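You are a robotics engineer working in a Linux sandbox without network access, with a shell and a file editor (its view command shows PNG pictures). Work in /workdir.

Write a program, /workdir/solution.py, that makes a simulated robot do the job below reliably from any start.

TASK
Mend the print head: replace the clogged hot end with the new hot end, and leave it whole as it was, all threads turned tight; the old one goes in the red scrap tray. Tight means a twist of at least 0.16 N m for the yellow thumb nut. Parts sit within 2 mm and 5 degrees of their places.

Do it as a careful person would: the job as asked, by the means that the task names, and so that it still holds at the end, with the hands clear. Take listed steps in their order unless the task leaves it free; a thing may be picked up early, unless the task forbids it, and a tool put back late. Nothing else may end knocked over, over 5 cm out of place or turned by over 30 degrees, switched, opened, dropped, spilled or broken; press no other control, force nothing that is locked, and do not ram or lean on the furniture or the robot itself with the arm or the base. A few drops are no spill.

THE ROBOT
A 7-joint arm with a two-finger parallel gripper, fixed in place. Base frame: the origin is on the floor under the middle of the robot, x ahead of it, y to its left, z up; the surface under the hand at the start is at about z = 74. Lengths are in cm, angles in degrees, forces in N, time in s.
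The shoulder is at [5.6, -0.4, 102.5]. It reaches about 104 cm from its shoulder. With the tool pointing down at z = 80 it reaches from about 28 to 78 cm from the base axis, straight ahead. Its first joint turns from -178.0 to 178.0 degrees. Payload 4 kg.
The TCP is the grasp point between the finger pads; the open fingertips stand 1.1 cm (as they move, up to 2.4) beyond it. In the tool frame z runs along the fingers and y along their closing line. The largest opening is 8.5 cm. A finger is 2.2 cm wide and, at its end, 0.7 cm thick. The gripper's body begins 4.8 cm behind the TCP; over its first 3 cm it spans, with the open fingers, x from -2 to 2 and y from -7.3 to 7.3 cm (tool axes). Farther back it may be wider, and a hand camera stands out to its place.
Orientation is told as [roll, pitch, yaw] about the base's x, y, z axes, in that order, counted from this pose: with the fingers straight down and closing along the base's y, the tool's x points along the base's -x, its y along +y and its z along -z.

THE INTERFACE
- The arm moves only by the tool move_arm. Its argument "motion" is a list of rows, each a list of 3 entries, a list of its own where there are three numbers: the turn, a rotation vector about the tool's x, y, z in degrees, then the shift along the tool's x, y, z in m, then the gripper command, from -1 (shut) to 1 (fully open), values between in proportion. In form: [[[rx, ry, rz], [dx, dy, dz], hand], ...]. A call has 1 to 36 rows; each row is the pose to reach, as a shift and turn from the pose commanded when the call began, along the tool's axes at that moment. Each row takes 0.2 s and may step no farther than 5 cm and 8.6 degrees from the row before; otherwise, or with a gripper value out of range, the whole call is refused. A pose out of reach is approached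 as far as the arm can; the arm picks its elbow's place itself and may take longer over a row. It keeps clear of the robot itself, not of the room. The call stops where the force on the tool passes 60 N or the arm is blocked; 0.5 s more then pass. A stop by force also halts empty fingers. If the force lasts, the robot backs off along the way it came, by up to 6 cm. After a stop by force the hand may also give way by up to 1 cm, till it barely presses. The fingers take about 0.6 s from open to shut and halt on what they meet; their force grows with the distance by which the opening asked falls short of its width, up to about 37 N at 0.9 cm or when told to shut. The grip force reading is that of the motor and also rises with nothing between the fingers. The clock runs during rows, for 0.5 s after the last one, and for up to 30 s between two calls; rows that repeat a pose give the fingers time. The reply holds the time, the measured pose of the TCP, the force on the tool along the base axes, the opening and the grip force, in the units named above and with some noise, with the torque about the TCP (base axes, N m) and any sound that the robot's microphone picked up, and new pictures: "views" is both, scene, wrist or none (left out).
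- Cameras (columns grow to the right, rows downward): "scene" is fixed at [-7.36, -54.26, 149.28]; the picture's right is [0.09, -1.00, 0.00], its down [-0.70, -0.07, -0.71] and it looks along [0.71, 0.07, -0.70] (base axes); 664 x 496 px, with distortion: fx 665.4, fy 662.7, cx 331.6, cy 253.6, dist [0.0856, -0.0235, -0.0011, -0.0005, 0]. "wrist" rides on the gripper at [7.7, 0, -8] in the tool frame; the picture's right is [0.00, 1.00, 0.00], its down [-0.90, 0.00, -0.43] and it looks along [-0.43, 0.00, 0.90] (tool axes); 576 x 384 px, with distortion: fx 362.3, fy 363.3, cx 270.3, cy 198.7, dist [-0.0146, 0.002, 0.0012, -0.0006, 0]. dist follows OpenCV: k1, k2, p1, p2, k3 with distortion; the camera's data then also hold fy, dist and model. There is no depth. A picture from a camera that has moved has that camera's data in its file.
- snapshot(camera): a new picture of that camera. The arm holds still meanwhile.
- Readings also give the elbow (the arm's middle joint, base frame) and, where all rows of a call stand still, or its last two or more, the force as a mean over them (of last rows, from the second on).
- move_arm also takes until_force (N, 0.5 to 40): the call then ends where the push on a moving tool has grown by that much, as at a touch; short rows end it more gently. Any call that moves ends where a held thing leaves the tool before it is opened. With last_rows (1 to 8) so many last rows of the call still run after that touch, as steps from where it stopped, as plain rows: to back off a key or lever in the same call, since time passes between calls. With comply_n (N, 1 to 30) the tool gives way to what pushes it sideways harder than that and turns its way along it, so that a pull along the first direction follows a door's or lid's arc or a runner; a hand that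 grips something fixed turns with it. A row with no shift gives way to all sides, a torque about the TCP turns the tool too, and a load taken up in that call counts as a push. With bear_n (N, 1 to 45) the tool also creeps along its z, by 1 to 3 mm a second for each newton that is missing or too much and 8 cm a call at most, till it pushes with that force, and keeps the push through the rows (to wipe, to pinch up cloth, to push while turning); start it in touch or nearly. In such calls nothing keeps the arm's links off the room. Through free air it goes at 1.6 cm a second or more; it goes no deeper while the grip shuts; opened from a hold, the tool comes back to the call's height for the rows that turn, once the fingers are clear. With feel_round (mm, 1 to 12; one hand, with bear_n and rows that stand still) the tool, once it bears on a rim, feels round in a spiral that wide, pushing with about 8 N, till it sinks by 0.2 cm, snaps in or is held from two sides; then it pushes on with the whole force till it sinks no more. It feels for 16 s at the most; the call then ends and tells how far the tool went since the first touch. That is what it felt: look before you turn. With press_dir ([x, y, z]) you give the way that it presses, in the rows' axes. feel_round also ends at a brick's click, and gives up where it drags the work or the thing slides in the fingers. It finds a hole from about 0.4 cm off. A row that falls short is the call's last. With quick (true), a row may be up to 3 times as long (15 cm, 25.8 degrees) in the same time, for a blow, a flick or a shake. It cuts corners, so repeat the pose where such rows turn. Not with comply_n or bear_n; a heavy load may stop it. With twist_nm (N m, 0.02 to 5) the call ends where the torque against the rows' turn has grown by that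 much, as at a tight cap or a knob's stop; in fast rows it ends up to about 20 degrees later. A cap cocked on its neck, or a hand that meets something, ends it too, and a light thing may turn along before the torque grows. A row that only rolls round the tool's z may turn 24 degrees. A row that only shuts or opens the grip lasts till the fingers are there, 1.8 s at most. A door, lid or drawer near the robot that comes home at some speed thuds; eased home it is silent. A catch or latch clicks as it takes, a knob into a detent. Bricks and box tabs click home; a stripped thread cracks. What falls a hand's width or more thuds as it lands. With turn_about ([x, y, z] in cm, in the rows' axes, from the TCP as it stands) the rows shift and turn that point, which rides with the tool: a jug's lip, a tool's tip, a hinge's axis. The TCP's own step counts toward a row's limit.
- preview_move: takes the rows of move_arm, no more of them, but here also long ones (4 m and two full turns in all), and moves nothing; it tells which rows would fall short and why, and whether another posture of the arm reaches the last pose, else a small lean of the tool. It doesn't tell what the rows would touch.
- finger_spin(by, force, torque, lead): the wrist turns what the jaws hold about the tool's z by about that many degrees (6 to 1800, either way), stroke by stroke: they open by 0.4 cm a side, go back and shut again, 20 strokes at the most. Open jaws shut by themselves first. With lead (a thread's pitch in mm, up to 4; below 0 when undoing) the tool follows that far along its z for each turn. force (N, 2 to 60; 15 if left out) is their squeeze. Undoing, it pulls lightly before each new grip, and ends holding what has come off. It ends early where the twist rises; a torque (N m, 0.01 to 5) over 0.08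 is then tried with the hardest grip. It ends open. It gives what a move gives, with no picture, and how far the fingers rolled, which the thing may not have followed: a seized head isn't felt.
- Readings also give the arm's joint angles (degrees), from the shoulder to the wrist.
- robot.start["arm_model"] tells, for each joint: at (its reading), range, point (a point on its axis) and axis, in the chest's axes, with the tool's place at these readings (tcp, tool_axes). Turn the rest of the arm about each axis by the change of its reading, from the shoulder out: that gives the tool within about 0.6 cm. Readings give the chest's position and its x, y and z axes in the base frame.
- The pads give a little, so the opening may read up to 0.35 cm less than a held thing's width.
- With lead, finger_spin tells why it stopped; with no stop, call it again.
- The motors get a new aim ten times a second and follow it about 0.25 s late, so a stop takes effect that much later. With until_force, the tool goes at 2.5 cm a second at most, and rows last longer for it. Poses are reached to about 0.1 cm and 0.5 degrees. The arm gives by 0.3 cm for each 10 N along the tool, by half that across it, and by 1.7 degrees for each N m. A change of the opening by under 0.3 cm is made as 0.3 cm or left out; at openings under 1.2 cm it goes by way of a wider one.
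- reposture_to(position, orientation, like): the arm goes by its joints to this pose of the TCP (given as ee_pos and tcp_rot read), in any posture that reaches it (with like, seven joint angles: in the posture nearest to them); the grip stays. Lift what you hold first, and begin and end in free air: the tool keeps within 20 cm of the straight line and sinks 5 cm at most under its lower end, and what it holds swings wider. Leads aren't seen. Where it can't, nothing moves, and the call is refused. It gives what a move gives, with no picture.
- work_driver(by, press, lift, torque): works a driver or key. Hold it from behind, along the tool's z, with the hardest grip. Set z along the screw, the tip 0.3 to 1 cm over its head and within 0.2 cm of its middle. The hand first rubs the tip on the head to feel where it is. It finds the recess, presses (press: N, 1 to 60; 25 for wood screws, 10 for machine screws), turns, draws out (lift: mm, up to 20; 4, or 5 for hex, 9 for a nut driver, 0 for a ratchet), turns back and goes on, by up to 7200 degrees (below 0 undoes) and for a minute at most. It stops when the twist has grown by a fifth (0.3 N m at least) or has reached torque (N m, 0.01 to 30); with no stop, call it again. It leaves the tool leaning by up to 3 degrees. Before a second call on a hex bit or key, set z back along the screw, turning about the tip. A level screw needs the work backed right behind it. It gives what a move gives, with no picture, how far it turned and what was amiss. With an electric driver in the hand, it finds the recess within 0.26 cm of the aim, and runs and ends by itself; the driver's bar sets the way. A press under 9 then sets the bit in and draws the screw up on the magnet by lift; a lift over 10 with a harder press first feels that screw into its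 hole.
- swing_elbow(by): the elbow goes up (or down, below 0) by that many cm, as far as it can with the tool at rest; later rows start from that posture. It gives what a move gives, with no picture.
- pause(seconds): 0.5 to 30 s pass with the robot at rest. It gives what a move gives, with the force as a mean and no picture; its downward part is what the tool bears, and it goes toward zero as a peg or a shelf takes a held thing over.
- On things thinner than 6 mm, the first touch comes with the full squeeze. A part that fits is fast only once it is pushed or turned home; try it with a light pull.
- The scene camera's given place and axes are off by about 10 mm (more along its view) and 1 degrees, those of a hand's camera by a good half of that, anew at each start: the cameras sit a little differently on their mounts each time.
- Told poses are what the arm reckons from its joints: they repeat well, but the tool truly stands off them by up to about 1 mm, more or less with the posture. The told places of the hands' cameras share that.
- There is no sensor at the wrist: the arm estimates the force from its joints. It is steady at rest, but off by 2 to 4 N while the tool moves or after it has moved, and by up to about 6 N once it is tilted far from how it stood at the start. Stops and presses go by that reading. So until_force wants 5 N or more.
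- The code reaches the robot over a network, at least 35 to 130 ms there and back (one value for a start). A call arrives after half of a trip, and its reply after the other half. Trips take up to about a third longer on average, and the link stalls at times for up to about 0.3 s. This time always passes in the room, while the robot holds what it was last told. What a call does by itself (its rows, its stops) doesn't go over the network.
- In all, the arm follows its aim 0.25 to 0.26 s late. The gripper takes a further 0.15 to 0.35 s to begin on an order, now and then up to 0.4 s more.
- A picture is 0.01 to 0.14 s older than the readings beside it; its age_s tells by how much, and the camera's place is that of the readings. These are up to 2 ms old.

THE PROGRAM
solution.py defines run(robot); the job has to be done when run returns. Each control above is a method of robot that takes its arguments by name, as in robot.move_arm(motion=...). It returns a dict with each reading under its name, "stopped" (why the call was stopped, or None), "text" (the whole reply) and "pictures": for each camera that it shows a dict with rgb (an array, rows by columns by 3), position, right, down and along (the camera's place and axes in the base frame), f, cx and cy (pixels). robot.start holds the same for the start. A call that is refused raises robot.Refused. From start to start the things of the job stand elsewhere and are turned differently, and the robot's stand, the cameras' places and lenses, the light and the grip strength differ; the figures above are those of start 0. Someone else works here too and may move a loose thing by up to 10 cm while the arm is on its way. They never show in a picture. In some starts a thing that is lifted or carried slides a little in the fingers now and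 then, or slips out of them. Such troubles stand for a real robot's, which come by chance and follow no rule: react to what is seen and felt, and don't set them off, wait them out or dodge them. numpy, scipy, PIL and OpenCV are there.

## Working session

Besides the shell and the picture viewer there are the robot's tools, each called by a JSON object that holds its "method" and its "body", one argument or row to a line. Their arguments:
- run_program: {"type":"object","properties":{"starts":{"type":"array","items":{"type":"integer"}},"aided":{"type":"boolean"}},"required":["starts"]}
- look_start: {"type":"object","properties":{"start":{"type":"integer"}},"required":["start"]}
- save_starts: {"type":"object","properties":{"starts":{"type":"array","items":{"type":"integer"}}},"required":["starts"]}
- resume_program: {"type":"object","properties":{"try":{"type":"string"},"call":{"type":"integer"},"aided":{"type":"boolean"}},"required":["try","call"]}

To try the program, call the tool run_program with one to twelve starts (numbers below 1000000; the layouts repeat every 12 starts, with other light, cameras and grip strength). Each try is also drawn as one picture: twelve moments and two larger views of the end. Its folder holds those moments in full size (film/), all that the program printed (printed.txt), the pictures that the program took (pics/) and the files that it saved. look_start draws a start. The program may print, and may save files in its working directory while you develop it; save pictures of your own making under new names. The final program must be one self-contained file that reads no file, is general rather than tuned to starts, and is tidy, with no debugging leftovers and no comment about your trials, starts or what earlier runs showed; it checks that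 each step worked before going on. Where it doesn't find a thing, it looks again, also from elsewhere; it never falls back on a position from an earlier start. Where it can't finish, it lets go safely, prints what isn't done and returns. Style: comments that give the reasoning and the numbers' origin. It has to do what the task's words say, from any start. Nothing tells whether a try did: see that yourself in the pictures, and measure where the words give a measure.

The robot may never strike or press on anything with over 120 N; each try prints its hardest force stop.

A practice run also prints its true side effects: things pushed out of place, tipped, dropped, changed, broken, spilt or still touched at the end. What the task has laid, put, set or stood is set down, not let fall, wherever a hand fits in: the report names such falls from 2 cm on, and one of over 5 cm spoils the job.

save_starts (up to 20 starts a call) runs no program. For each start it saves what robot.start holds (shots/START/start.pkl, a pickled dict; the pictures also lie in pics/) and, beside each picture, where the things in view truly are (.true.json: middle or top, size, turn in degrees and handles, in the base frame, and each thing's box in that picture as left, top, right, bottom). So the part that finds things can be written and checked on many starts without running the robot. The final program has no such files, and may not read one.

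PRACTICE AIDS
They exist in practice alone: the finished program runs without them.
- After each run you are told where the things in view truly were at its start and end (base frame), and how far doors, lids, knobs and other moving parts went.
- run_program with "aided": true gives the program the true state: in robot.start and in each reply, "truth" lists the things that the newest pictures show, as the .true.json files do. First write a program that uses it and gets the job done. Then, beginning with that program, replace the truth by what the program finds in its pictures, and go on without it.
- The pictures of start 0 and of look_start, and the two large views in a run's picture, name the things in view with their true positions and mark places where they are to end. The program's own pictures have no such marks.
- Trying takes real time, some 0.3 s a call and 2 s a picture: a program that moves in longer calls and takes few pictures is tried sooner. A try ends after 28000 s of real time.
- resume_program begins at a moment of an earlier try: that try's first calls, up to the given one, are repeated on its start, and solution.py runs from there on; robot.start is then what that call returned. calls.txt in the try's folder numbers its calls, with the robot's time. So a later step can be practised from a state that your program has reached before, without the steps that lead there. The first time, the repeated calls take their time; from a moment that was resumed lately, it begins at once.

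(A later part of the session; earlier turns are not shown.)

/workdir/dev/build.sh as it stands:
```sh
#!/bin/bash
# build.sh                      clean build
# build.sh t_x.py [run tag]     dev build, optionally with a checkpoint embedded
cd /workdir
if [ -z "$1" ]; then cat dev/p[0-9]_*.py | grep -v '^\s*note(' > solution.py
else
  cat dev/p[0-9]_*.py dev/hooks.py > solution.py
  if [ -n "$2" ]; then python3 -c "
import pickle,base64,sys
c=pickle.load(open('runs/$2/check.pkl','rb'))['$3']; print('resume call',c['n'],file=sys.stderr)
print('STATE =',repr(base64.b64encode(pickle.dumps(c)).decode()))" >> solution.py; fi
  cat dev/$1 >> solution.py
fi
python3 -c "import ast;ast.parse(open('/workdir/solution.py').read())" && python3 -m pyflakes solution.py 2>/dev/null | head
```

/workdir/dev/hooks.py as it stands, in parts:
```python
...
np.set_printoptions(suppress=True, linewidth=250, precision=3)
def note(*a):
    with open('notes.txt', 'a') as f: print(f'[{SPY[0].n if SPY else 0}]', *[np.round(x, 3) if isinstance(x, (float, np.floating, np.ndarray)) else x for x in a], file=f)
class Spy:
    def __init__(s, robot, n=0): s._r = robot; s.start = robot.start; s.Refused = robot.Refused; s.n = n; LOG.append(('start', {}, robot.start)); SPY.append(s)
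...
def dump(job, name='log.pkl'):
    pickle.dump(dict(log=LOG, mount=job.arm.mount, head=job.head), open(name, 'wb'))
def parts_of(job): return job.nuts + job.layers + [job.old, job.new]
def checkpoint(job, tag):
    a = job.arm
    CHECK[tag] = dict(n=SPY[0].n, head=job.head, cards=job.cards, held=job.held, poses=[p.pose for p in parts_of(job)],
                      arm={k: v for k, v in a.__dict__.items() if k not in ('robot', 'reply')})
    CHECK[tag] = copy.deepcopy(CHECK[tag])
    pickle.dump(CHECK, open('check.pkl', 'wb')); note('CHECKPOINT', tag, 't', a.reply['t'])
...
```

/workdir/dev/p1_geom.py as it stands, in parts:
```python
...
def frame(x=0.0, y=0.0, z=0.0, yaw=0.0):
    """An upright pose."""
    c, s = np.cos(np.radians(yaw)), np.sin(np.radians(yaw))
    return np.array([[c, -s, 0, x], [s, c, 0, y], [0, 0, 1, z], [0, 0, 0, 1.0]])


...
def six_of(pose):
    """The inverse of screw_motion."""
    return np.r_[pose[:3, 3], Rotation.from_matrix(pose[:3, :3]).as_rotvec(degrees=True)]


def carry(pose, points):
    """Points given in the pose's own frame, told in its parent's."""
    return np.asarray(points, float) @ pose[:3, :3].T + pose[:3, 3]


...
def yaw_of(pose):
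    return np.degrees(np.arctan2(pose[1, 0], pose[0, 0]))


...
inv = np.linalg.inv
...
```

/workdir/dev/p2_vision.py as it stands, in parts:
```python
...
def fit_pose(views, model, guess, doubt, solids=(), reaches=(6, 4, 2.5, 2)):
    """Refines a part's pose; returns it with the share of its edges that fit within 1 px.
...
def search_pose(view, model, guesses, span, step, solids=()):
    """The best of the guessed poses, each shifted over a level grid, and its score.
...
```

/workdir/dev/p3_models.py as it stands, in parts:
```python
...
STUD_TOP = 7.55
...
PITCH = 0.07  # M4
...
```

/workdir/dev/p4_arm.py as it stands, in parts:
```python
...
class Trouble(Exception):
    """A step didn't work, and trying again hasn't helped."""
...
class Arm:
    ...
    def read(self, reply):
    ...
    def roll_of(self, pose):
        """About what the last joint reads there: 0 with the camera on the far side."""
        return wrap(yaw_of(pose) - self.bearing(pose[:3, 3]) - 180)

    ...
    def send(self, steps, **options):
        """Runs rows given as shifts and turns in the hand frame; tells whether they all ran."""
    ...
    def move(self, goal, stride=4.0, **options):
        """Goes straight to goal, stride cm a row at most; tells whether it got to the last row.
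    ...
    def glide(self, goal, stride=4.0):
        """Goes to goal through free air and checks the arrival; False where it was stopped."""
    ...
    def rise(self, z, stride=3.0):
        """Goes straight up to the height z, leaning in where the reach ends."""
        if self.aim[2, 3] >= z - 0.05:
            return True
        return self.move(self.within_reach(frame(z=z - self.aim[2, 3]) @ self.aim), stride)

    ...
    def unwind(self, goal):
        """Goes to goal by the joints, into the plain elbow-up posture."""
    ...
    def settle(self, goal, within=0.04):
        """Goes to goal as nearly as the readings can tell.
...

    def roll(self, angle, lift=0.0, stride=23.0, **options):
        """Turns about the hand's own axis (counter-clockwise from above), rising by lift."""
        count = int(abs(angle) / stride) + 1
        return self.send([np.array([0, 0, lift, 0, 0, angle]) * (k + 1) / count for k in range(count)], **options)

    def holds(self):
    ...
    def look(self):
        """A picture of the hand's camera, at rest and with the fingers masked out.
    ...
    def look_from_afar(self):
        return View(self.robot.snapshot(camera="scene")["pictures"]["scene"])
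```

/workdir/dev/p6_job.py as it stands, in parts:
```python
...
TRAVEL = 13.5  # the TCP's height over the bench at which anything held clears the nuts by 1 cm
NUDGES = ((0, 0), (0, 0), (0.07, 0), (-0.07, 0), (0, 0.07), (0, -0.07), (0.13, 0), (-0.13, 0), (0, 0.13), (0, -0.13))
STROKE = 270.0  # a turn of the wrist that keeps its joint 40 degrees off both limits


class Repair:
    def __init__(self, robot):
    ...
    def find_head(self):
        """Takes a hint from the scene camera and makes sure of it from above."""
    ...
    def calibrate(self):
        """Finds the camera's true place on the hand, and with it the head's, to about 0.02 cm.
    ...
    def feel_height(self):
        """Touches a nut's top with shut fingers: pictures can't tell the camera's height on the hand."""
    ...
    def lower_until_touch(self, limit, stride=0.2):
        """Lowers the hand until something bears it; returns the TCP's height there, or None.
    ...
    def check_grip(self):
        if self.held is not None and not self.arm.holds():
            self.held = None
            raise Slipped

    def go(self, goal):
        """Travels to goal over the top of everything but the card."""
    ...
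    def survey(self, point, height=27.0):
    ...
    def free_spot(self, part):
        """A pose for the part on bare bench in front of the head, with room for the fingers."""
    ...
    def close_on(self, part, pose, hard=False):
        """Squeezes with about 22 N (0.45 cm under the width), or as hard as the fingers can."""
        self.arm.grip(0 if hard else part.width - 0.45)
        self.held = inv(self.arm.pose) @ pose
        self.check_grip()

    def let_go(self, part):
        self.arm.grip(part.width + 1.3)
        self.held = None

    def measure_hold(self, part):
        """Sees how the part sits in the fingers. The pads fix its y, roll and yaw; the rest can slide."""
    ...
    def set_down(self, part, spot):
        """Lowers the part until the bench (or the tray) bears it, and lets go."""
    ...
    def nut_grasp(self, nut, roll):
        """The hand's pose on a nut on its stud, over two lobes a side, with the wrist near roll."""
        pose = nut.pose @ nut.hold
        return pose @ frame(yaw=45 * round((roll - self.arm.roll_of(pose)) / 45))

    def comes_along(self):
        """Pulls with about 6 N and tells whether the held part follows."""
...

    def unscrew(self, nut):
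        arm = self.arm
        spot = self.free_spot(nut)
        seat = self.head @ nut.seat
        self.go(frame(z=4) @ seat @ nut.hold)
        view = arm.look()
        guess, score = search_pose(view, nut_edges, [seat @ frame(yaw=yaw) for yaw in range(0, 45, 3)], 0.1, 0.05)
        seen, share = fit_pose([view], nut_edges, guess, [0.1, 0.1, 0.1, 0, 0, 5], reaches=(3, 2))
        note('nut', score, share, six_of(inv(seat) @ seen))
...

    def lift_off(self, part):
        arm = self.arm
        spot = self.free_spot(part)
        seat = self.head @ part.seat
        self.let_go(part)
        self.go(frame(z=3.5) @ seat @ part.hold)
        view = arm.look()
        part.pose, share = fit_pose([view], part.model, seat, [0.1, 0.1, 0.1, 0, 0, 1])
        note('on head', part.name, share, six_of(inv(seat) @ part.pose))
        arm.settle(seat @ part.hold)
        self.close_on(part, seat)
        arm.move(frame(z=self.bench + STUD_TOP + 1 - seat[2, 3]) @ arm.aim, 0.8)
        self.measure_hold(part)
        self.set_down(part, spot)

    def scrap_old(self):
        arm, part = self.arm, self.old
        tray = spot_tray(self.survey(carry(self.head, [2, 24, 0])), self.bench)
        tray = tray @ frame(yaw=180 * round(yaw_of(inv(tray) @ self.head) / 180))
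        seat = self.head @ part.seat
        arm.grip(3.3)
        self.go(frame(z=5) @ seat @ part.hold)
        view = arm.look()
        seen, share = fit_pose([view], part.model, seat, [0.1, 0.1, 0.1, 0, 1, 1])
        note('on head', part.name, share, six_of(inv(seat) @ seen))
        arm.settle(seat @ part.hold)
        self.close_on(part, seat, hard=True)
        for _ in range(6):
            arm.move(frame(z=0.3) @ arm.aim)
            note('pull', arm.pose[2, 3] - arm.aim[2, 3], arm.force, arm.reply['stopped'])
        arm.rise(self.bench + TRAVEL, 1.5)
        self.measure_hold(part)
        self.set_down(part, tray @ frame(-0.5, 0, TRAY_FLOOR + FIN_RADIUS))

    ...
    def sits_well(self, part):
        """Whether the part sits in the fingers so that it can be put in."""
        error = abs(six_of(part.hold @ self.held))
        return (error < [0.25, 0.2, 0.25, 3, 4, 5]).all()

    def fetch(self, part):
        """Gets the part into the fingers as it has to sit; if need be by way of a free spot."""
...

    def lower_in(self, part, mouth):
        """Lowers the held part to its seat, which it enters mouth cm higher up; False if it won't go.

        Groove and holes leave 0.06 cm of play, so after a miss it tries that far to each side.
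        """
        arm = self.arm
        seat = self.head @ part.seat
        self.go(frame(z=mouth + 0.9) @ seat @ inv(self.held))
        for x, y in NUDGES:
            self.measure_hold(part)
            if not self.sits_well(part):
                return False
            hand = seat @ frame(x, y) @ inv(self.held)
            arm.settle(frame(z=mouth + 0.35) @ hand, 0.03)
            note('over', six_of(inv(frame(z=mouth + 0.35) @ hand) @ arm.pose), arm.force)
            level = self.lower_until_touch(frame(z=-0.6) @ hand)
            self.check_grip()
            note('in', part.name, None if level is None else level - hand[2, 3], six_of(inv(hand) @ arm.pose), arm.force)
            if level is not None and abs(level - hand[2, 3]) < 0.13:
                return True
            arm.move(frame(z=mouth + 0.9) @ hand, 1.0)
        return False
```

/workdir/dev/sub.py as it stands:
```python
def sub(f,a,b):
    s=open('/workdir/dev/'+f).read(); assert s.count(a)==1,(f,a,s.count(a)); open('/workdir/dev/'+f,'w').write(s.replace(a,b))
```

```bash
cd /workdir
python3 - <<'EOF'
exec(open('/workdir/dev/sub.py').read())
sub('p4_arm.py','''    def roll(self, angle, lift=0.0, stride=23.0, **options):
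        """Turns about the hand's own axis (counter-clockwise from above), rising by lift."""
        count = int(abs(angle) / stride) + 1
        return self.send([np.array([0, 0, lift, 0, 0, angle]) * (k + 1) / count for k in range(count)], **options)
''','''    def roll(self, angle, lift=0.0):
        """Turns about the hand's own axis (counter-clockwise from above), rising by lift."""
        count = int(abs(angle) / 23) + 1  # such rows may turn 24 degrees
        return self.send([np.array([0, 0, lift, 0, 0, angle]) * (k + 1) / count for k in range(count)])

    def roll_about(self, axis, angle, lift):
        """The same about the z of a pose in the hand's frame, in two calls of under half a turn."""
        shares = np.linspace(0, 0.5, int(abs(angle) / 16.6) + 2)[1:]
        steps = [six_of(axis @ frame(z=lift * share, yaw=angle * share) @ inv(axis)) for share in shares]
        return self.send(steps) and self.send(steps)

    def spin_tight(self, torque):
        """Turns a nut on by up to two turns; tells whether the twist rose to torque."""
        reply = self.read(self.robot.finger_spin(by=720, torque=torque, lead=10 * PITCH))
        self.aim, self.opening = self.pose.copy(), self.width
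        note('spin', torque, reply["stopped"], reply["fingers rolled"], reply["strokes"])
        return "rose to the torque" in (reply["stopped"] or "")
''')
s=open('/workdir/dev/p6_job.py').read()
i=s.index('    def lower_in(self')
s=s[:i]+'''    def lower_in(self, part, seat, mouth):
        """Lowers the held part to a seat that it enters mouth cm higher up; False if it won't go.

        Groove and holes leave 0.06 cm of play, so after a miss it tries that far to each side.
        """
        arm = self.arm
        self.go(frame(z=mouth + 0.9) @ seat @ inv(self.held))
        for x, y in NUDGES:
            self.measure_hold(part)
            if not self.sits_well(part):
                return False
            hand = seat @ frame(x, y) @ inv(self.held)
            arm.settle(frame(z=mouth + 0.35) @ hand, 0.03)
            level = self.lower_until_touch(frame(z=-0.6) @ hand)
            self.check_grip()
            note('in', part.name, None if level is None else level - hand[2, 3], six_of(inv(hand) @ arm.pose), arm.force)
            if level is not None and abs(level - hand[2, 3]) < 0.13:
                return True
            arm.move(frame(z=mouth + 0.9) @ hand, 1.0)
        return False

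    def is_seated(self, part):
        """Looks whether the part, let go, is within 0.15 cm and 3 degrees of its place."""
        seat = self.head @ part.seat
        self.arm.move(frame(z=5.0) @ seat @ part.hold, 2.0)
        part.pose, share = fit_pose([self.arm.look()], part.model, seat, [0.2, 0.2, 0.2, 0 if part.rolls else 2, 2, 3])
        error = six_of(inv(seat) @ part.pose)
        note('seated', part.name, share, error)
        return share > 0.55 and np.linalg.norm(error[:3]) < 0.15 and np.linalg.norm(error[3:]) < 3

    def put_in(self, part):
        mouth = 1.2 if part.rolls else STUD_TOP - part.seat[2, 3]
        for _ in range(5):
            try:
                self.fetch(part)
                if self.lower_in(part, self.head @ part.seat, mouth):
                    self.let_go(part)
                    self.is_seated(part)
                    return
                self.set_down(part, part.spot)
            except Slipped:
                note('SLIPPED', part.name)
        raise Trouble(f"the {part.name} won't go into its place")

    def start_thread(self, nut, top):
        """Sets the held nut on its stud and gives it one stroke; True if a pull shows it has caught."""
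        arm = self.arm
        for _ in range(3):
            if not self.lower_in(nut, top, 0.25):
                return False
            arm.move(frame(z=-0.12) @ arm.aim)  # about 3 N
            arm.roll_about(self.held, -STROKE, -STROKE_LEAD)
            arm.move(frame(z=0.12) @ arm.aim)
            if not self.comes_along():
                return True
            arm.move(frame(z=1.5) @ arm.aim, 0.5)
            arm.roll(STROKE)
        return False

    def screw_on(self, nut):
        arm = self.arm
        seat = self.head @ nut.seat
        top = seat @ frame(z=THREAD_START, yaw=STROKE / 2 - arm.roll_of(seat @ nut.hold))
        for _ in range(5):
            try:
                self.fetch(nut)
                if self.start_thread(nut, top):
                    break
                self.set_down(nut, nut.spot)
            except Slipped:
                note('SLIPPED', nut.name)
        else:
            raise Trouble("a thumb nut doesn't take its thread")
        for stroke in range(1, 8):  # of the 8.5 or so that bring it down
            self.let_go(nut)
            arm.roll(STROKE)
            arm.glide(frame(z=-stroke * STROKE_LEAD) @ top @ nut.hold)
            self.close_on(nut, arm.pose @ inv(nut.hold))
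            arm.roll(-STROKE, -STROKE_LEAD)
            note('stroke', stroke, arm.width, arm.force, arm.reply['joint angles'][6])
        self.let_go(nut)
        nut.pose = seat @ frame(yaw=yaw_of(inv(seat) @ top))
        arm.roll(STROKE / 2)
        for torque in (0.3, 0.3, 0.24, 0.2):
            arm.glide(self.nut_grasp(nut, 0))
            if arm.spin_tight(torque):
                break
        else:
            raise Trouble("a thumb nut doesn't come tight")
        arm.move(frame(z=3) @ arm.aim, 2.0)
        self.see_nut(nut)

    def mend(self):
        self.find_head()
        self.calibrate()
        self.feel_height()
        note(checkpoint(self, 'cal'))
        for k, nut in enumerate(self.nuts):
            self.unscrew(nut)
            note(checkpoint(self, f'nut{k}'))
        for k, part in enumerate(self.layers):
            self.lift_off(part)
            note(checkpoint(self, f'layer{k}'))
        self.scrap_old()
        note(checkpoint(self, 'old'))
        for k, part in enumerate([self.new] + self.layers[::-1]):
            self.put_in(part)
            note(checkpoint(self, f'back{k}'))
        for k, nut in enumerate(self.nuts):
            self.screw_on(nut)
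            note(checkpoint(self, f'tight{k}'))
        self.survey(self.head[:3, 3])
'''
open('/workdir/dev/p6_job.py','w').write(s)
sub('p6_job.py','''STROKE = 270.0  # a turn of the wrist that keeps its joint 40 degrees off both limits
''','''STROKE = 270.0  # a turn of the wrist that keeps its joint 40 degrees off both limits
STROKE_LEAD = PITCH * STROKE / 360
THREAD_START = 0.5  # how high over the grille a nut rests on its stud before it is turned
''')
s=open('/workdir/dev/p6_job.py').read()
i=s.index('    def unscrew(self'); j=s.index('    def lift_off(self')
s=s[:i]+'''    def see_nut(self, nut):
        """Looks how a nut's lobes stand on its stud; returns its height over the grille, if it is there."""
        seat = self.head @ nut.seat
        self.go(frame(z=4) @ seat @ nut.hold)
        view = self.arm.look()
        guess, _ = search_pose(view, nut_edges, [seat @ frame(yaw=yaw) for yaw in range(0, 45, 3)], 0.1, 0.05)
        seen, share = fit_pose([view], nut_edges, guess, [0.1, 0.1, 0.1, 0, 0, 5], reaches=(3, 2))
        note('nut', share, six_of(inv(seat) @ seen))
        nut.pose = seat @ frame(yaw=yaw_of(inv(seat) @ seen))
        return seen[2, 3] - seat[2, 3] if share > 0.55 else None

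    def unscrew(self, nut):
        arm = self.arm
        nut.spot = self.free_spot(nut)
        self.see_nut(nut)
        self.let_go(nut)
        grasp = self.nut_grasp(nut, -STROKE / 2)
        arm.glide(frame(z=3) @ grasp)
        arm.settle(grasp)
        for stroke in range(14):
            self.close_on(nut, arm.pose @ inv(nut.hold), hard=stroke == 0)
            arm.roll(STROKE, STROKE_LEAD)
            note('stroke', stroke, arm.width, arm.force, arm.reply['joint angles'][6])
            if stroke >= 4 and self.comes_along():
                break
            self.let_go(nut)
            arm.roll(-STROKE)
            grasp = frame(z=STROKE_LEAD) @ grasp
            arm.glide(grasp)
        else:
            raise Trouble("a thumb nut doesn't come off")
        self.held = inv(nut.hold)
        arm.rise(self.bench + TRAVEL, 1.5)
        arm.unwind(frame(z=self.bench + TRAVEL - grasp[2, 3]) @ grasp @ frame(yaw=STROKE / 2))
        self.measure_hold(nut)
        self.set_down(nut, nut.spot)

'''+s[j:]
open('/workdir/dev/p6_job.py','w').write(s)
sub('p6_job.py','''        for _ in range(6):
            arm.move(frame(z=0.3) @ arm.aim)
            note('pull', arm.pose[2, 3] - arm.aim[2, 3], arm.force, arm.reply['stopped'])
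''','''        arm.move(frame(z=1.8) @ arm.aim, 0.3)
        note('pull', arm.pose[2, 3] - arm.aim[2, 3], arm.force, arm.reply['stopped'])
''')
sub('hooks.py',"poses=[p.pose for p in parts_of(job)],","poses=[p.pose for p in parts_of(job)], spots=[p.spot for p in parts_of(job)],")
sub('hooks.py',"    return job\n","    for p, q in zip(parts_of(job), c.get('spots', [])): p.spot = q\n    return job\n")
sub('hooks.py',"def note(*a):\n","def note(*a):\n    if a[0] is None: return\n")
EOF
cat > dev/t_all.py <<'EOF'
def run(robot):
    robot = Spy(robot); job = Repair(robot); arm = job.arm
    try:
        job.mend(); print('done')
    except Exception as e:
        traceback.print_exc(file=sys.stdout); note('FAILED', repr(e))
        arm.look(); arm.look_from_afar()
        if job.head is not None:
            job.held = None; job.survey(carry(job.head, [-8, 0, 0]))
    finally: dump(job)
EOF
dev/build.sh t_all.py
```

```text
(no output)
```

{"method": "run_program", "body": {
  "starts": [0,1,2,3,4,5,6,7,8,9,10,11],
  "aided": true
}}

```text
start 0: the program ran to its end; ended at 1156 s after 705 calls; force stops 0; side effects: none; picture: runs/018_start0/film.png
truly, at the start (base frame, cm): new hot end middle [40.7, -71.4, 75.1], turned -115.0 degrees; orange fan shroud middle [45.3, -52.3, 77.5], turned -135.0 degrees; black cooling fan middle [45.3, -52.3, 79.6], turned -135.0 degrees; teal fan grille middle [45.3, -52.3, 80.5], turned -135.0 degrees; yellow thumb nut middle [45.3, -49.5, 81.6], turned -135.0 degrees; yellow thumb nut middle [45.3, -55.2, 81.6], turned -135.0 degrees; clogged hot end middle [45.0, -52.1, 77.5], turned -135.0 degrees; red scrap tray top [68.6, -34.6, 74.4], turned -132.0 degrees
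truly, at the end (base frame, cm): new hot end middle [45.1, -52.1, 77.5], turned -135.0 degrees; orange fan shroud middle [45.3, -52.3, 77.5], turned -135.0 degrees; black cooling fan middle [45.3, -52.4, 79.6], turned -135.0 degrees; teal fan grille middle [45.3, -52.4, 80.5], turned -135.0 degrees; yellow thumb nut middle [45.3, -55.2, 81.6], turned 142.0 degrees; yellow thumb nut middle [45.3, -49.5, 81.6], turned 149.0 degrees; clogged hot end middle [68.8, -33.2, 75.5], turned -132.0 degrees; red scrap tray top [68.6, -34.7, 74.4], turned -132.0 degrees; spare part rest middle [29.0, -68.6, 75.0], turned -135.0 degrees; leaflet middle [65.1, -72.4, 87.3], turned -137.0 degrees; red scrap tray middle [68.6, -34.7, 75.4], turned -132.0 degrees
done

start 1: the program ran to its end; ended at 544 s after 314 calls; force stops 0; side effects: none; picture: runs/018_start1/film.png
truly, at the start (base frame, cm): new hot end middle [76.4, -30.3, 75.1], turned 49.0 degrees; orange fan shroud middle [69.0, -15.0, 77.5], turned -90.0 degrees; black cooling fan middle [69.0, -15.0, 79.6], turned -90.0 degrees; teal fan grille middle [69.0, -15.0, 80.5], turned -90.0 degrees; yellow thumb nut middle [67.0, -13.0, 81.6], turned -90.0 degrees; yellow thumb nut middle [71.0, -17.0, 81.6], turned -90.0 degrees; clogged hot end middle [68.7, -15.0, 77.5], turned -90.0 degrees; red scrap tray top [73.0, 14.0, 74.4], turned -87.0 degrees
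truly, at the end (base frame, cm): new hot end middle [56.6, 0.8, 75.1], turned -90.0 degrees; orange fan shroud middle [53.0, -27.0, 75.5], turned -90.0 degrees; black cooling fan middle [49.9, -7.1, 74.5], turned -90.0 degrees; teal fan grille middle [51.0, -17.1, 74.4], turned -90.0 degrees; yellow thumb nut middle [57.1, -15.1, 74.7], turned 67.0 degrees; yellow thumb nut middle [57.0, -9.0, 74.7], turned 67.0 degrees; clogged hot end middle [72.4, 12.7, 75.5], turned -87.0 degrees; red scrap tray top [73.0, 14.0, 74.4], turned -87.0 degrees; spare part rest middle [69.0, -38.0, 75.0], turned -90.0 degrees; red scrap tray middle [73.0, 14.0, 75.4], turned -87.0 degrees; leaflet middle [96.6, -13.8, 87.3], turned -84.0 degrees
Traceback (most recent call last):
  File "solution.py", line 1402, in run
    job.mend(); print('done')
    ~~~~~~~~^^
  File "solution.py", line 1347, in mend
    self.put_in(part)
    ~~~~~~~~~~~^^^^^^
  File "solution.py", line 1275, in put_in
    self.fetch(part)
    ~~~~~~~~~~^^^^^^
  File "solution.py", line 1233, in fetch
    if self.pick(part):
       ~~~~~~~~~^^^^^^
  File "solution.py", line 1197, in pick
    views = self.locate(part)
  File "solution.py", line 1164, in locate
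    wide = self.survey(place)
  File "solution.py", line 1013, in survey
    card = spot_card(view, self.head)
  File "solution.py", line 838, in spot_card
    points = view.on_level(outline[view.shows(outline[:, 0].astype(float)), 0], bench) if len(outline) else []
             ~~~~~~~~~~~~~^^^^^^^^^^^^^^^^^^^^^^^^^^^^^^^^^^^^^^^^^^^^^^^^^^^^^^^^^^^^
  File "solution.py", line 126, in on_level
    flat = cv2.undistortPoints(np.array(uv, float).reshape(-1, 1, 2), self.lens, self.dist)
cv2.error: OpenCV(4.12.0) /io/opencv/modules/calib3d/src/undistort.dispatch.cpp:347: error: (-215:Assertion failed) CV_IS_MAT(_src) && CV_IS_MAT(_dst) && (_src->rows == 1 || _src->cols == 1) && (_dst->rows == 1 || _dst->cols == 1) && _src->cols + _src->rows - 1 == _dst->rows + _dst->cols - 1 && (CV_MAT_TYPE(_src->type) == CV_32FC2 || CV_MAT_TYPE(_src->type) == CV_64FC2) && (CV_MAT_TYPE(_dst->type) == CV_32FC2 || CV_MAT_TYPE(_dst->type) == CV_64FC2) in function 'cvUndistortPointsInternal'

start 2: the program ran to its end; ended at 1080 s after 626 calls; force stops 0; side effects: none; picture: runs/018_start2/film.png
truly, at the start (base frame, cm): new hot end middle [47.0, -65.6, 75.1], turned -61.0 degrees; orange fan shroud middle [38.2, -59.4, 77.5], turned -135.0 degrees; black cooling fan middle [38.2, -59.4, 79.6], turned -135.0 degrees; teal fan grille middle [38.2, -59.4, 80.5], turned -135.0 degrees; yellow thumb nut middle [38.2, -56.6, 81.6], turned -135.0 degrees; yellow thumb nut middle [38.2, -62.2, 81.6], turned -135.0 degrees; clogged hot end middle [38.0, -59.2, 77.5], turned -135.0 degrees; red scrap tray top [61.5, -41.7, 74.4], turned -132.0 degrees; spare part rest middle [21.9, -75.7, 75.0], turned -135.0 degrees
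truly, at the end (base frame, cm): new hot end middle [37.9, -59.2, 77.5], turned -135.0 degrees; orange fan shroud middle [38.2, -59.4, 77.5], turned -135.0 degrees; black cooling fan middle [38.2, -59.5, 79.6], turned -135.0 degrees; teal fan grille middle [38.2, -59.4, 80.5], turned -135.0 degrees; yellow thumb nut middle [38.2, -56.6, 81.6], turned -177.0 degrees; yellow thumb nut middle [38.2, -62.2, 81.6], turned 131.0 degrees; clogged hot end middle [60.1, -42.2, 75.5], turned -132.0 degrees; red scrap tray top [61.5, -41.7, 74.4], turned -132.0 degrees; leaflet middle [63.8, -69.3, 87.3], turned -138.0 degrees; spare part rest middle [21.9, -75.7, 75.0], turned -135.0 degrees; red scrap tray middle [61.5, -41.7, 75.4], turned -132.0 degrees
done

start 3: the program ran to its end; ended at 1101 s after 645 calls; force stops 0; side effects: none; picture: runs/018_start3/film.png
truly, at the start (base frame, cm): new hot end middle [26.2, -74.7, 75.4], turned -144.0 degrees; orange fan shroud middle [38.2, -59.4, 77.5], turned -135.0 degrees; black cooling fan middle [38.2, -59.4, 79.6], turned -135.0 degrees; teal fan grille middle [38.2, -59.4, 80.5], turned -135.0 degrees; yellow thumb nut middle [38.2, -56.6, 81.6], turned -135.0 degrees; yellow thumb nut middle [38.2, -62.2, 81.6], turned -135.0 degrees; clogged hot end middle [38.0, -59.2, 77.5], turned -135.0 degrees; red scrap tray top [61.5, -41.7, 74.4], turned -132.0 degrees
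truly, at the end (base frame, cm): new hot end middle [37.9, -59.2, 77.5], turned -135.0 degrees; orange fan shroud middle [38.1, -59.4, 77.5], turned -135.0 degrees; black cooling fan middle [38.2, -59.4, 79.6], turned -135.0 degrees; teal fan grille middle [38.2, -59.4, 80.5], turned -135.0 degrees; yellow thumb nut middle [38.2, -56.6, 81.6], turned 87.0 degrees; yellow thumb nut middle [38.2, -62.2, 81.6], turned -176.0 degrees; clogged hot end middle [60.5, -41.6, 75.5], turned -132.0 degrees; red scrap tray top [61.6, -41.8, 74.4], turned -132.0 degrees; spare part rest middle [32.8, -76.6, 75.0], turned -118.0 degrees; leaflet middle [59.4, -77.7, 87.3], turned -135.0 degrees; red scrap tray middle [61.6, -41.8, 75.4], turned -132.0 degrees
done

start 4: the program ran to its end; ended at 1318 s after 847 calls; force stops 0; side effects: none; picture: runs/018_start4/film.png
truly, at the start (base frame, cm): new hot end middle [58.2, -31.3, 75.1], turned 164.0 degrees; orange fan shroud middle [69.0, -25.0, 77.5], turned -90.0 degrees; black cooling fan middle [69.0, -25.0, 79.6], turned -90.0 degrees; teal fan grille middle [69.0, -25.0, 80.5], turned -90.0 degrees; yellow thumb nut middle [67.0, -23.0, 81.6], turned -90.0 degrees; yellow thumb nut middle [71.0, -27.0, 81.6], turned -90.0 degrees; clogged hot end middle [68.7, -25.0, 77.5], turned -90.0 degrees; red scrap tray top [73.0, 4.0, 74.4], turned -87.0 degrees
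truly, at the end (base frame, cm): new hot end middle [68.7, -25.1, 77.5], turned 90.0 degrees; orange fan shroud middle [69.0, -25.1, 77.5], turned -90.0 degrees; black cooling fan middle [69.0, -25.1, 79.6], turned -90.0 degrees; teal fan grille middle [69.0, -25.1, 80.5], turned -90.0 degrees; yellow thumb nut middle [67.0, -23.0, 81.6], turned -135.0 degrees; yellow thumb nut middle [56.8, -19.0, 74.7], turned 23.0 degrees; clogged hot end middle [72.2, 4.5, 75.5], turned -87.0 degrees; red scrap tray top [73.0, 4.0, 74.4], turned -87.0 degrees; spare part rest middle [69.0, -48.0, 75.0], turned -90.0 degrees; leaflet middle [92.1, -30.6, 87.3], turned -101.0 degrees; red scrap tray middle [73.0, 4.0, 75.4], turned -87.0 degrees
Traceback (most recent call last):
  File "solution.py", line 1402, in run
    job.mend(); print('done')
    ~~~~~~~~^^
  File "solution.py", line 1350, in mend
    self.screw_on(nut)
    ~~~~~~~~~~~~~^^^^^
  File "solution.py", line 1313, in screw_on
    raise Trouble("a thumb nut doesn't take its thread")
<run_path>.Trouble: a thumb nut doesn't take its thread

start 5: the program ran to its end; ended at 1146 s after 708 calls; force stops 0; side effects: none; picture: runs/018_start5/film.png
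truly, at the start (base frame, cm): new hot end middle [54.1, -28.8, 75.1], turned -127.0 degrees; orange fan shroud middle [69.0, -15.0, 77.5], turned -90.0 degrees; black cooling fan middle [69.0, -15.0, 79.6], turned -90.0 degrees; teal fan grille middle [69.0, -15.0, 80.5], turned -90.0 degrees; yellow thumb nut middle [67.0, -13.0, 81.6], turned -90.0 degrees; yellow thumb nut middle [71.0, -17.0, 81.6], turned -90.0 degrees; clogged hot end middle [68.7, -15.0, 77.5], turned -90.0 degrees; red scrap tray top [73.0, 14.0, 74.4], turned -87.0 degrees; red scrap tray middle [73.0, 14.0, 75.4], turned -87.0 degrees
truly, at the end (base frame, cm): new hot end middle [68.7, -15.0, 77.5], turned -90.0 degrees; orange fan shroud middle [69.1, -15.0, 77.5], turned -90.0 degrees; black cooling fan middle [69.0, -15.0, 79.6], turned -90.0 degrees; teal fan grille middle [69.0, -15.0, 80.5], turned -90.0 degrees; yellow thumb nut middle [67.0, -13.0, 81.6], turned -174.0 degrees; yellow thumb nut middle [71.0, -17.0, 81.6], turned 178.0 degrees; clogged hot end middle [72.1, 13.3, 75.5], turned -87.0 degrees; red scrap tray top [73.0, 14.0, 74.4], turned -87.0 degrees; spare part rest middle [62.0, -28.7, 75.0], turned -64.0 degrees; leaflet middle [94.3, -25.6, 87.3], turned -87.0 degrees; red scrap tray middle [73.0, 14.0, 75.4], turned -87.0 degrees
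done

start 6: the program ran to its end; ended at 1078 s after 647 calls; force stops 0; side effects: none; picture: runs/018_start6/film.png
truly, at the start (base frame, cm): new hot end middle [16.4, -70.1, 75.1], turned 75.0 degrees; orange fan shroud middle [38.2, -59.4, 77.5], turned -135.0 degrees; black cooling fan middle [38.2, -59.4, 79.6], turned -135.0 degrees; teal fan grille middle [38.2, -59.4, 80.5], turned -135.0 degrees; yellow thumb nut middle [38.2, -56.6, 81.6], turned -135.0 degrees; yellow thumb nut middle [38.2, -62.2, 81.6], turned -135.0 degrees; clogged hot end middle [38.0, -59.2, 77.5], turned -135.0 degrees; red scrap tray top [61.5, -41.7, 74.4], turned -132.0 degrees
truly, at the end (base frame, cm): new hot end middle [38.0, -59.2, 77.5], turned -135.0 degrees; orange fan shroud middle [38.1, -59.4, 77.5], turned -135.0 degrees; black cooling fan middle [38.2, -59.4, 79.6], turned -135.0 degrees; teal fan grille middle [38.1, -59.4, 80.5], turned -135.0 degrees; yellow thumb nut middle [38.2, -56.6, 81.6], turned 140.0 degrees; yellow thumb nut middle [36.1, -41.2, 75.1], turned 147.0 degrees; clogged hot end middle [61.0, -41.1, 75.5], turned -131.0 degrees; red scrap tray top [61.5, -41.7, 74.4], turned -132.0 degrees; spare part rest middle [18.0, -77.0, 75.0], turned -146.0 degrees; red scrap tray middle [61.5, -41.7, 75.4], turned -132.0 degrees; leaflet middle [49.8, -84.2, 87.3], turned -127.0 degrees
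Traceback (most recent call last):
  File "solution.py", line 1402, in run
    job.mend(); print('done')
    ~~~~~~~~^^
  File "solution.py", line 1350, in mend
    self.screw_on(nut)
    ~~~~~~~~~~~~~^^^^^
  File "solution.py", line 1306, in screw_on
    self.fetch(nut)
    ~~~~~~~~~~^^^^^
  File "solution.py", line 1233, in fetch
    if self.pick(part):
       ~~~~~~~~~^^^^^^
  File "solution.py", line 1197, in pick
    views = self.locate(part)
  File "solution.py", line 1176, in locate
    raise Trouble(f"the {part.name} wasn't found")
<run_path>.Trouble: the thumb nut wasn't found

start 7: the program ran to its end; ended at 1061 s after 616 calls; force stops 0; side effects: none; picture: runs/018_start7/film.png
truly, at the start (base frame, cm): new hot end middle [60.3, -12.8, 75.1], turned 99.0 degrees; orange fan shroud middle [69.0, -5.0, 77.5], turned -90.0 degrees; black cooling fan middle [69.0, -5.0, 79.6], turned -90.0 degrees; teal fan grille middle [69.0, -5.0, 80.5], turned -90.0 degrees; yellow thumb nut middle [67.0, -3.0, 81.6], turned -90.0 degrees; yellow thumb nut middle [71.0, -7.0, 81.6], turned -90.0 degrees; clogged hot end middle [68.7, -5.0, 77.5], turned -90.0 degrees; spare part rest middle [69.0, -28.0, 75.0], turned -90.0 degrees
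truly, at the end (base frame, cm): new hot end middle [68.7, -5.0, 77.5], turned -90.0 degrees; orange fan shroud middle [68.9, -5.0, 77.5], turned -90.0 degrees; black cooling fan middle [69.0, -5.0, 79.6], turned -90.0 degrees; teal fan grille middle [69.0, -5.0, 80.5], turned -90.0 degrees; yellow thumb nut middle [67.0, -3.0, 81.6], turned -137.0 degrees; yellow thumb nut middle [71.0, -7.0, 81.6], turned -159.0 degrees; clogged hot end middle [72.2, 22.8, 75.5], turned -87.0 degrees; red scrap tray top [73.0, 24.0, 74.4], turned -87.0 degrees; spare part rest middle [69.0, -28.0, 75.0], turned -90.0 degrees; leaflet middle [93.9, -14.9, 87.3], turned -88.0 degrees; red scrap tray middle [73.0, 24.0, 75.4], turned -87.0 degrees
done

start 8: the program ran to its end; ended at 1116 s after 637 calls; force stops 0; side effects: none; picture: runs/018_start8/film.png
truly, at the start (base frame, cm): new hot end middle [70.0, -6.7, 75.3], turned 154.0 degrees; orange fan shroud middle [69.0, -15.0, 77.5], turned -90.0 degrees; black cooling fan middle [69.0, -15.0, 79.6], turned -90.0 degrees; teal fan grille middle [69.0, -15.0, 80.5], turned -90.0 degrees; yellow thumb nut middle [67.0, -13.0, 81.6], turned -90.0 degrees; yellow thumb nut middle [71.0, -17.0, 81.6], turned -90.0 degrees; clogged hot end middle [68.7, -15.0, 77.5], turned -90.0 degrees; red scrap tray top [73.0, 14.0, 74.4], turned -87.0 degrees
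truly, at the end (base frame, cm): new hot end middle [68.7, -15.1, 77.5], turned -90.0 degrees; orange fan shroud middle [69.0, -15.0, 77.5], turned -90.0 degrees; black cooling fan middle [69.0, -15.0, 79.6], turned -90.0 degrees; teal fan grille middle [69.0, -15.0, 80.5], turned -90.0 degrees; yellow thumb nut middle [67.0, -13.0, 81.6], turned -128.0 degrees; yellow thumb nut middle [71.0, -17.0, 81.6], turned -129.0 degrees; clogged hot end middle [72.1, 15.1, 75.5], turned -87.0 degrees; red scrap tray top [73.0, 14.0, 74.4], turned -87.0 degrees; spare part rest middle [69.0, -38.0, 75.0], turned -90.0 degrees; leaflet middle [96.5, -7.0, 87.3], turned -97.0 degrees; red scrap tray middle [73.0, 14.0, 75.4], turned -87.0 degrees
done

start 9: the program ran to its end; ended at 191 s after 94 calls; force stops 0; side effects: none; picture: runs/018_start9/film.png
truly, at the start (base frame, cm): new hot end middle [67.7, -34.6, 75.1], turned 127.0 degrees; orange fan shroud middle [69.0, 0.0, 77.5], turned -90.0 degrees; black cooling fan middle [69.0, 0.0, 79.6], turned -90.0 degrees; teal fan grille middle [69.0, 0.0, 80.5], turned -90.0 degrees; yellow thumb nut middle [67.0, 2.0, 81.6], turned -90.0 degrees; yellow thumb nut middle [71.0, -2.0, 81.6], turned -90.0 degrees; clogged hot end middle [68.7, 0.0, 77.5], turned -90.0 degrees; red scrap tray top [73.0, 29.0, 74.4], turned -87.0 degrees
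truly, at the end (base frame, cm): new hot end middle [67.7, -34.6, 75.1], turned 127.0 degrees; orange fan shroud middle [69.0, 0.0, 77.5], turned -90.0 degrees; black cooling fan middle [69.0, 0.0, 79.6], turned -90.0 degrees; teal fan grille middle [69.0, 0.0, 80.5], turned -90.0 degrees; yellow thumb nut middle [56.9, 0.7, 74.7], turned 57.0 degrees; yellow thumb nut middle [71.0, -2.0, 81.6], turned -90.0 degrees; clogged hot end middle [68.7, 0.0, 77.5], turned -90.0 degrees; red scrap tray top [73.0, 29.0, 74.4], turned -87.0 degrees; spare part rest middle [69.9, -27.7, 75.0], turned -86.0 degrees; red scrap tray middle [73.0, 29.0, 75.4], turned -87.0 degrees
Traceback (most recent call last):
  File "solution.py", line 1402, in run
    job.mend(); print('done')
    ~~~~~~~~^^
  File "solution.py", line 1339, in mend
    self.unscrew(nut)
    ~~~~~~~~~~~~^^^^^
  File "solution.py", line 1122, in unscrew
    self.set_down(nut, nut.spot)
    ~~~~~~~~~~~~~^^^^^^^^^^^^^^^
  File "solution.py", line 1061, in set_down
    self.go(frame(z=2.0) @ hand)
    ~~~~~~~^^^^^^^^^^^^^^^^^^^^^
  File "solution.py", line 1003, in go
    self.check_grip()
    ~~~~~~~~~~~~~~~^^
  File "solution.py", line 997, in check_grip
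    raise Slipped
<run_path>.Slipped

start 10: the program ran to its end; ended at 1078 s after 614 calls; force stops 0; side effects: none; picture: runs/018_start10/film.png
truly, at the start (base frame, cm): new hot end middle [66.0, 8.7, 75.1], turned 108.0 degrees; orange fan shroud middle [74.0, 0.0, 77.5], turned -90.0 degrees; black cooling fan middle [74.0, 0.0, 79.6], turned -90.0 degrees; teal fan grille middle [74.0, 0.0, 80.5], turned -90.0 degrees; yellow thumb nut middle [72.0, 2.0, 81.6], turned -90.0 degrees; yellow thumb nut middle [76.0, -2.0, 81.6], turned -90.0 degrees; clogged hot end middle [73.7, 0.0, 77.5], turned -90.0 degrees; red scrap tray top [78.0, 29.0, 74.4], turned -87.0 degrees
truly, at the end (base frame, cm): new hot end middle [73.7, 0.0, 77.5], turned -90.0 degrees; orange fan shroud middle [74.0, 0.0, 77.5], turned -90.0 degrees; black cooling fan middle [74.0, 0.0, 79.6], turned -90.0 degrees; teal fan grille middle [74.0, 0.0, 80.5], turned -90.0 degrees; yellow thumb nut middle [72.0, 2.0, 81.6], turned -165.0 degrees; yellow thumb nut middle [76.0, -2.0, 81.6], turned -119.0 degrees; clogged hot end middle [77.5, 29.4, 75.5], turned -87.0 degrees; red scrap tray top [78.1, 29.0, 74.4], turned -87.0 degrees; leaflet middle [91.7, -4.4, 87.3], turned -87.0 degrees; spare part rest middle [74.0, -23.0, 75.0], turned -90.0 degrees; red scrap tray middle [78.1, 29.0, 75.4], turned -87.0 degrees
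done

start 11: the program ran to its end; ended at 975 s after 585 calls; force stops 0; side effects: none; picture: runs/018_start11/film.png
truly, at the start (base frame, cm): new hot end middle [63.1, -29.1, 75.1], turned -155.0 degrees; orange fan shroud middle [69.0, -15.0, 77.5], turned -90.0 degrees; black cooling fan middle [69.0, -15.0, 79.6], turned -90.0 degrees; teal fan grille middle [69.0, -15.0, 80.5], turned -90.0 degrees; yellow thumb nut middle [67.0, -13.0, 81.6], turned -90.0 degrees; yellow thumb nut middle [71.0, -17.0, 81.6], turned -90.0 degrees; clogged hot end middle [68.7, -15.0, 77.5], turned -90.0 degrees; red scrap tray top [73.0, 14.0, 74.4], turned -87.0 degrees
truly, at the end (base frame, cm): new hot end middle [68.7, -15.0, 77.5], turned -90.0 degrees; orange fan shroud middle [69.0, -15.1, 77.5], turned -90.0 degrees; black cooling fan middle [69.0, -15.0, 79.6], turned -90.0 degrees; teal fan grille middle [68.9, -15.0, 80.5], turned -90.0 degrees; yellow thumb nut middle [67.0, -13.0, 81.6], turned -133.0 degrees; yellow thumb nut middle [71.0, -17.0, 81.6], turned 178.0 degrees; clogged hot end middle [72.2, 15.0, 75.5], turned -87.0 degrees; red scrap tray top [73.0, 14.0, 74.4], turned -87.0 degrees; spare part rest middle [69.0, -38.0, 75.0], turned -90.0 degrees; leaflet middle [96.4, -15.4, 87.3], turned -86.0 degrees; red scrap tray middle [73.0, 14.0, 75.4], turned -87.0 degrees
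done
```

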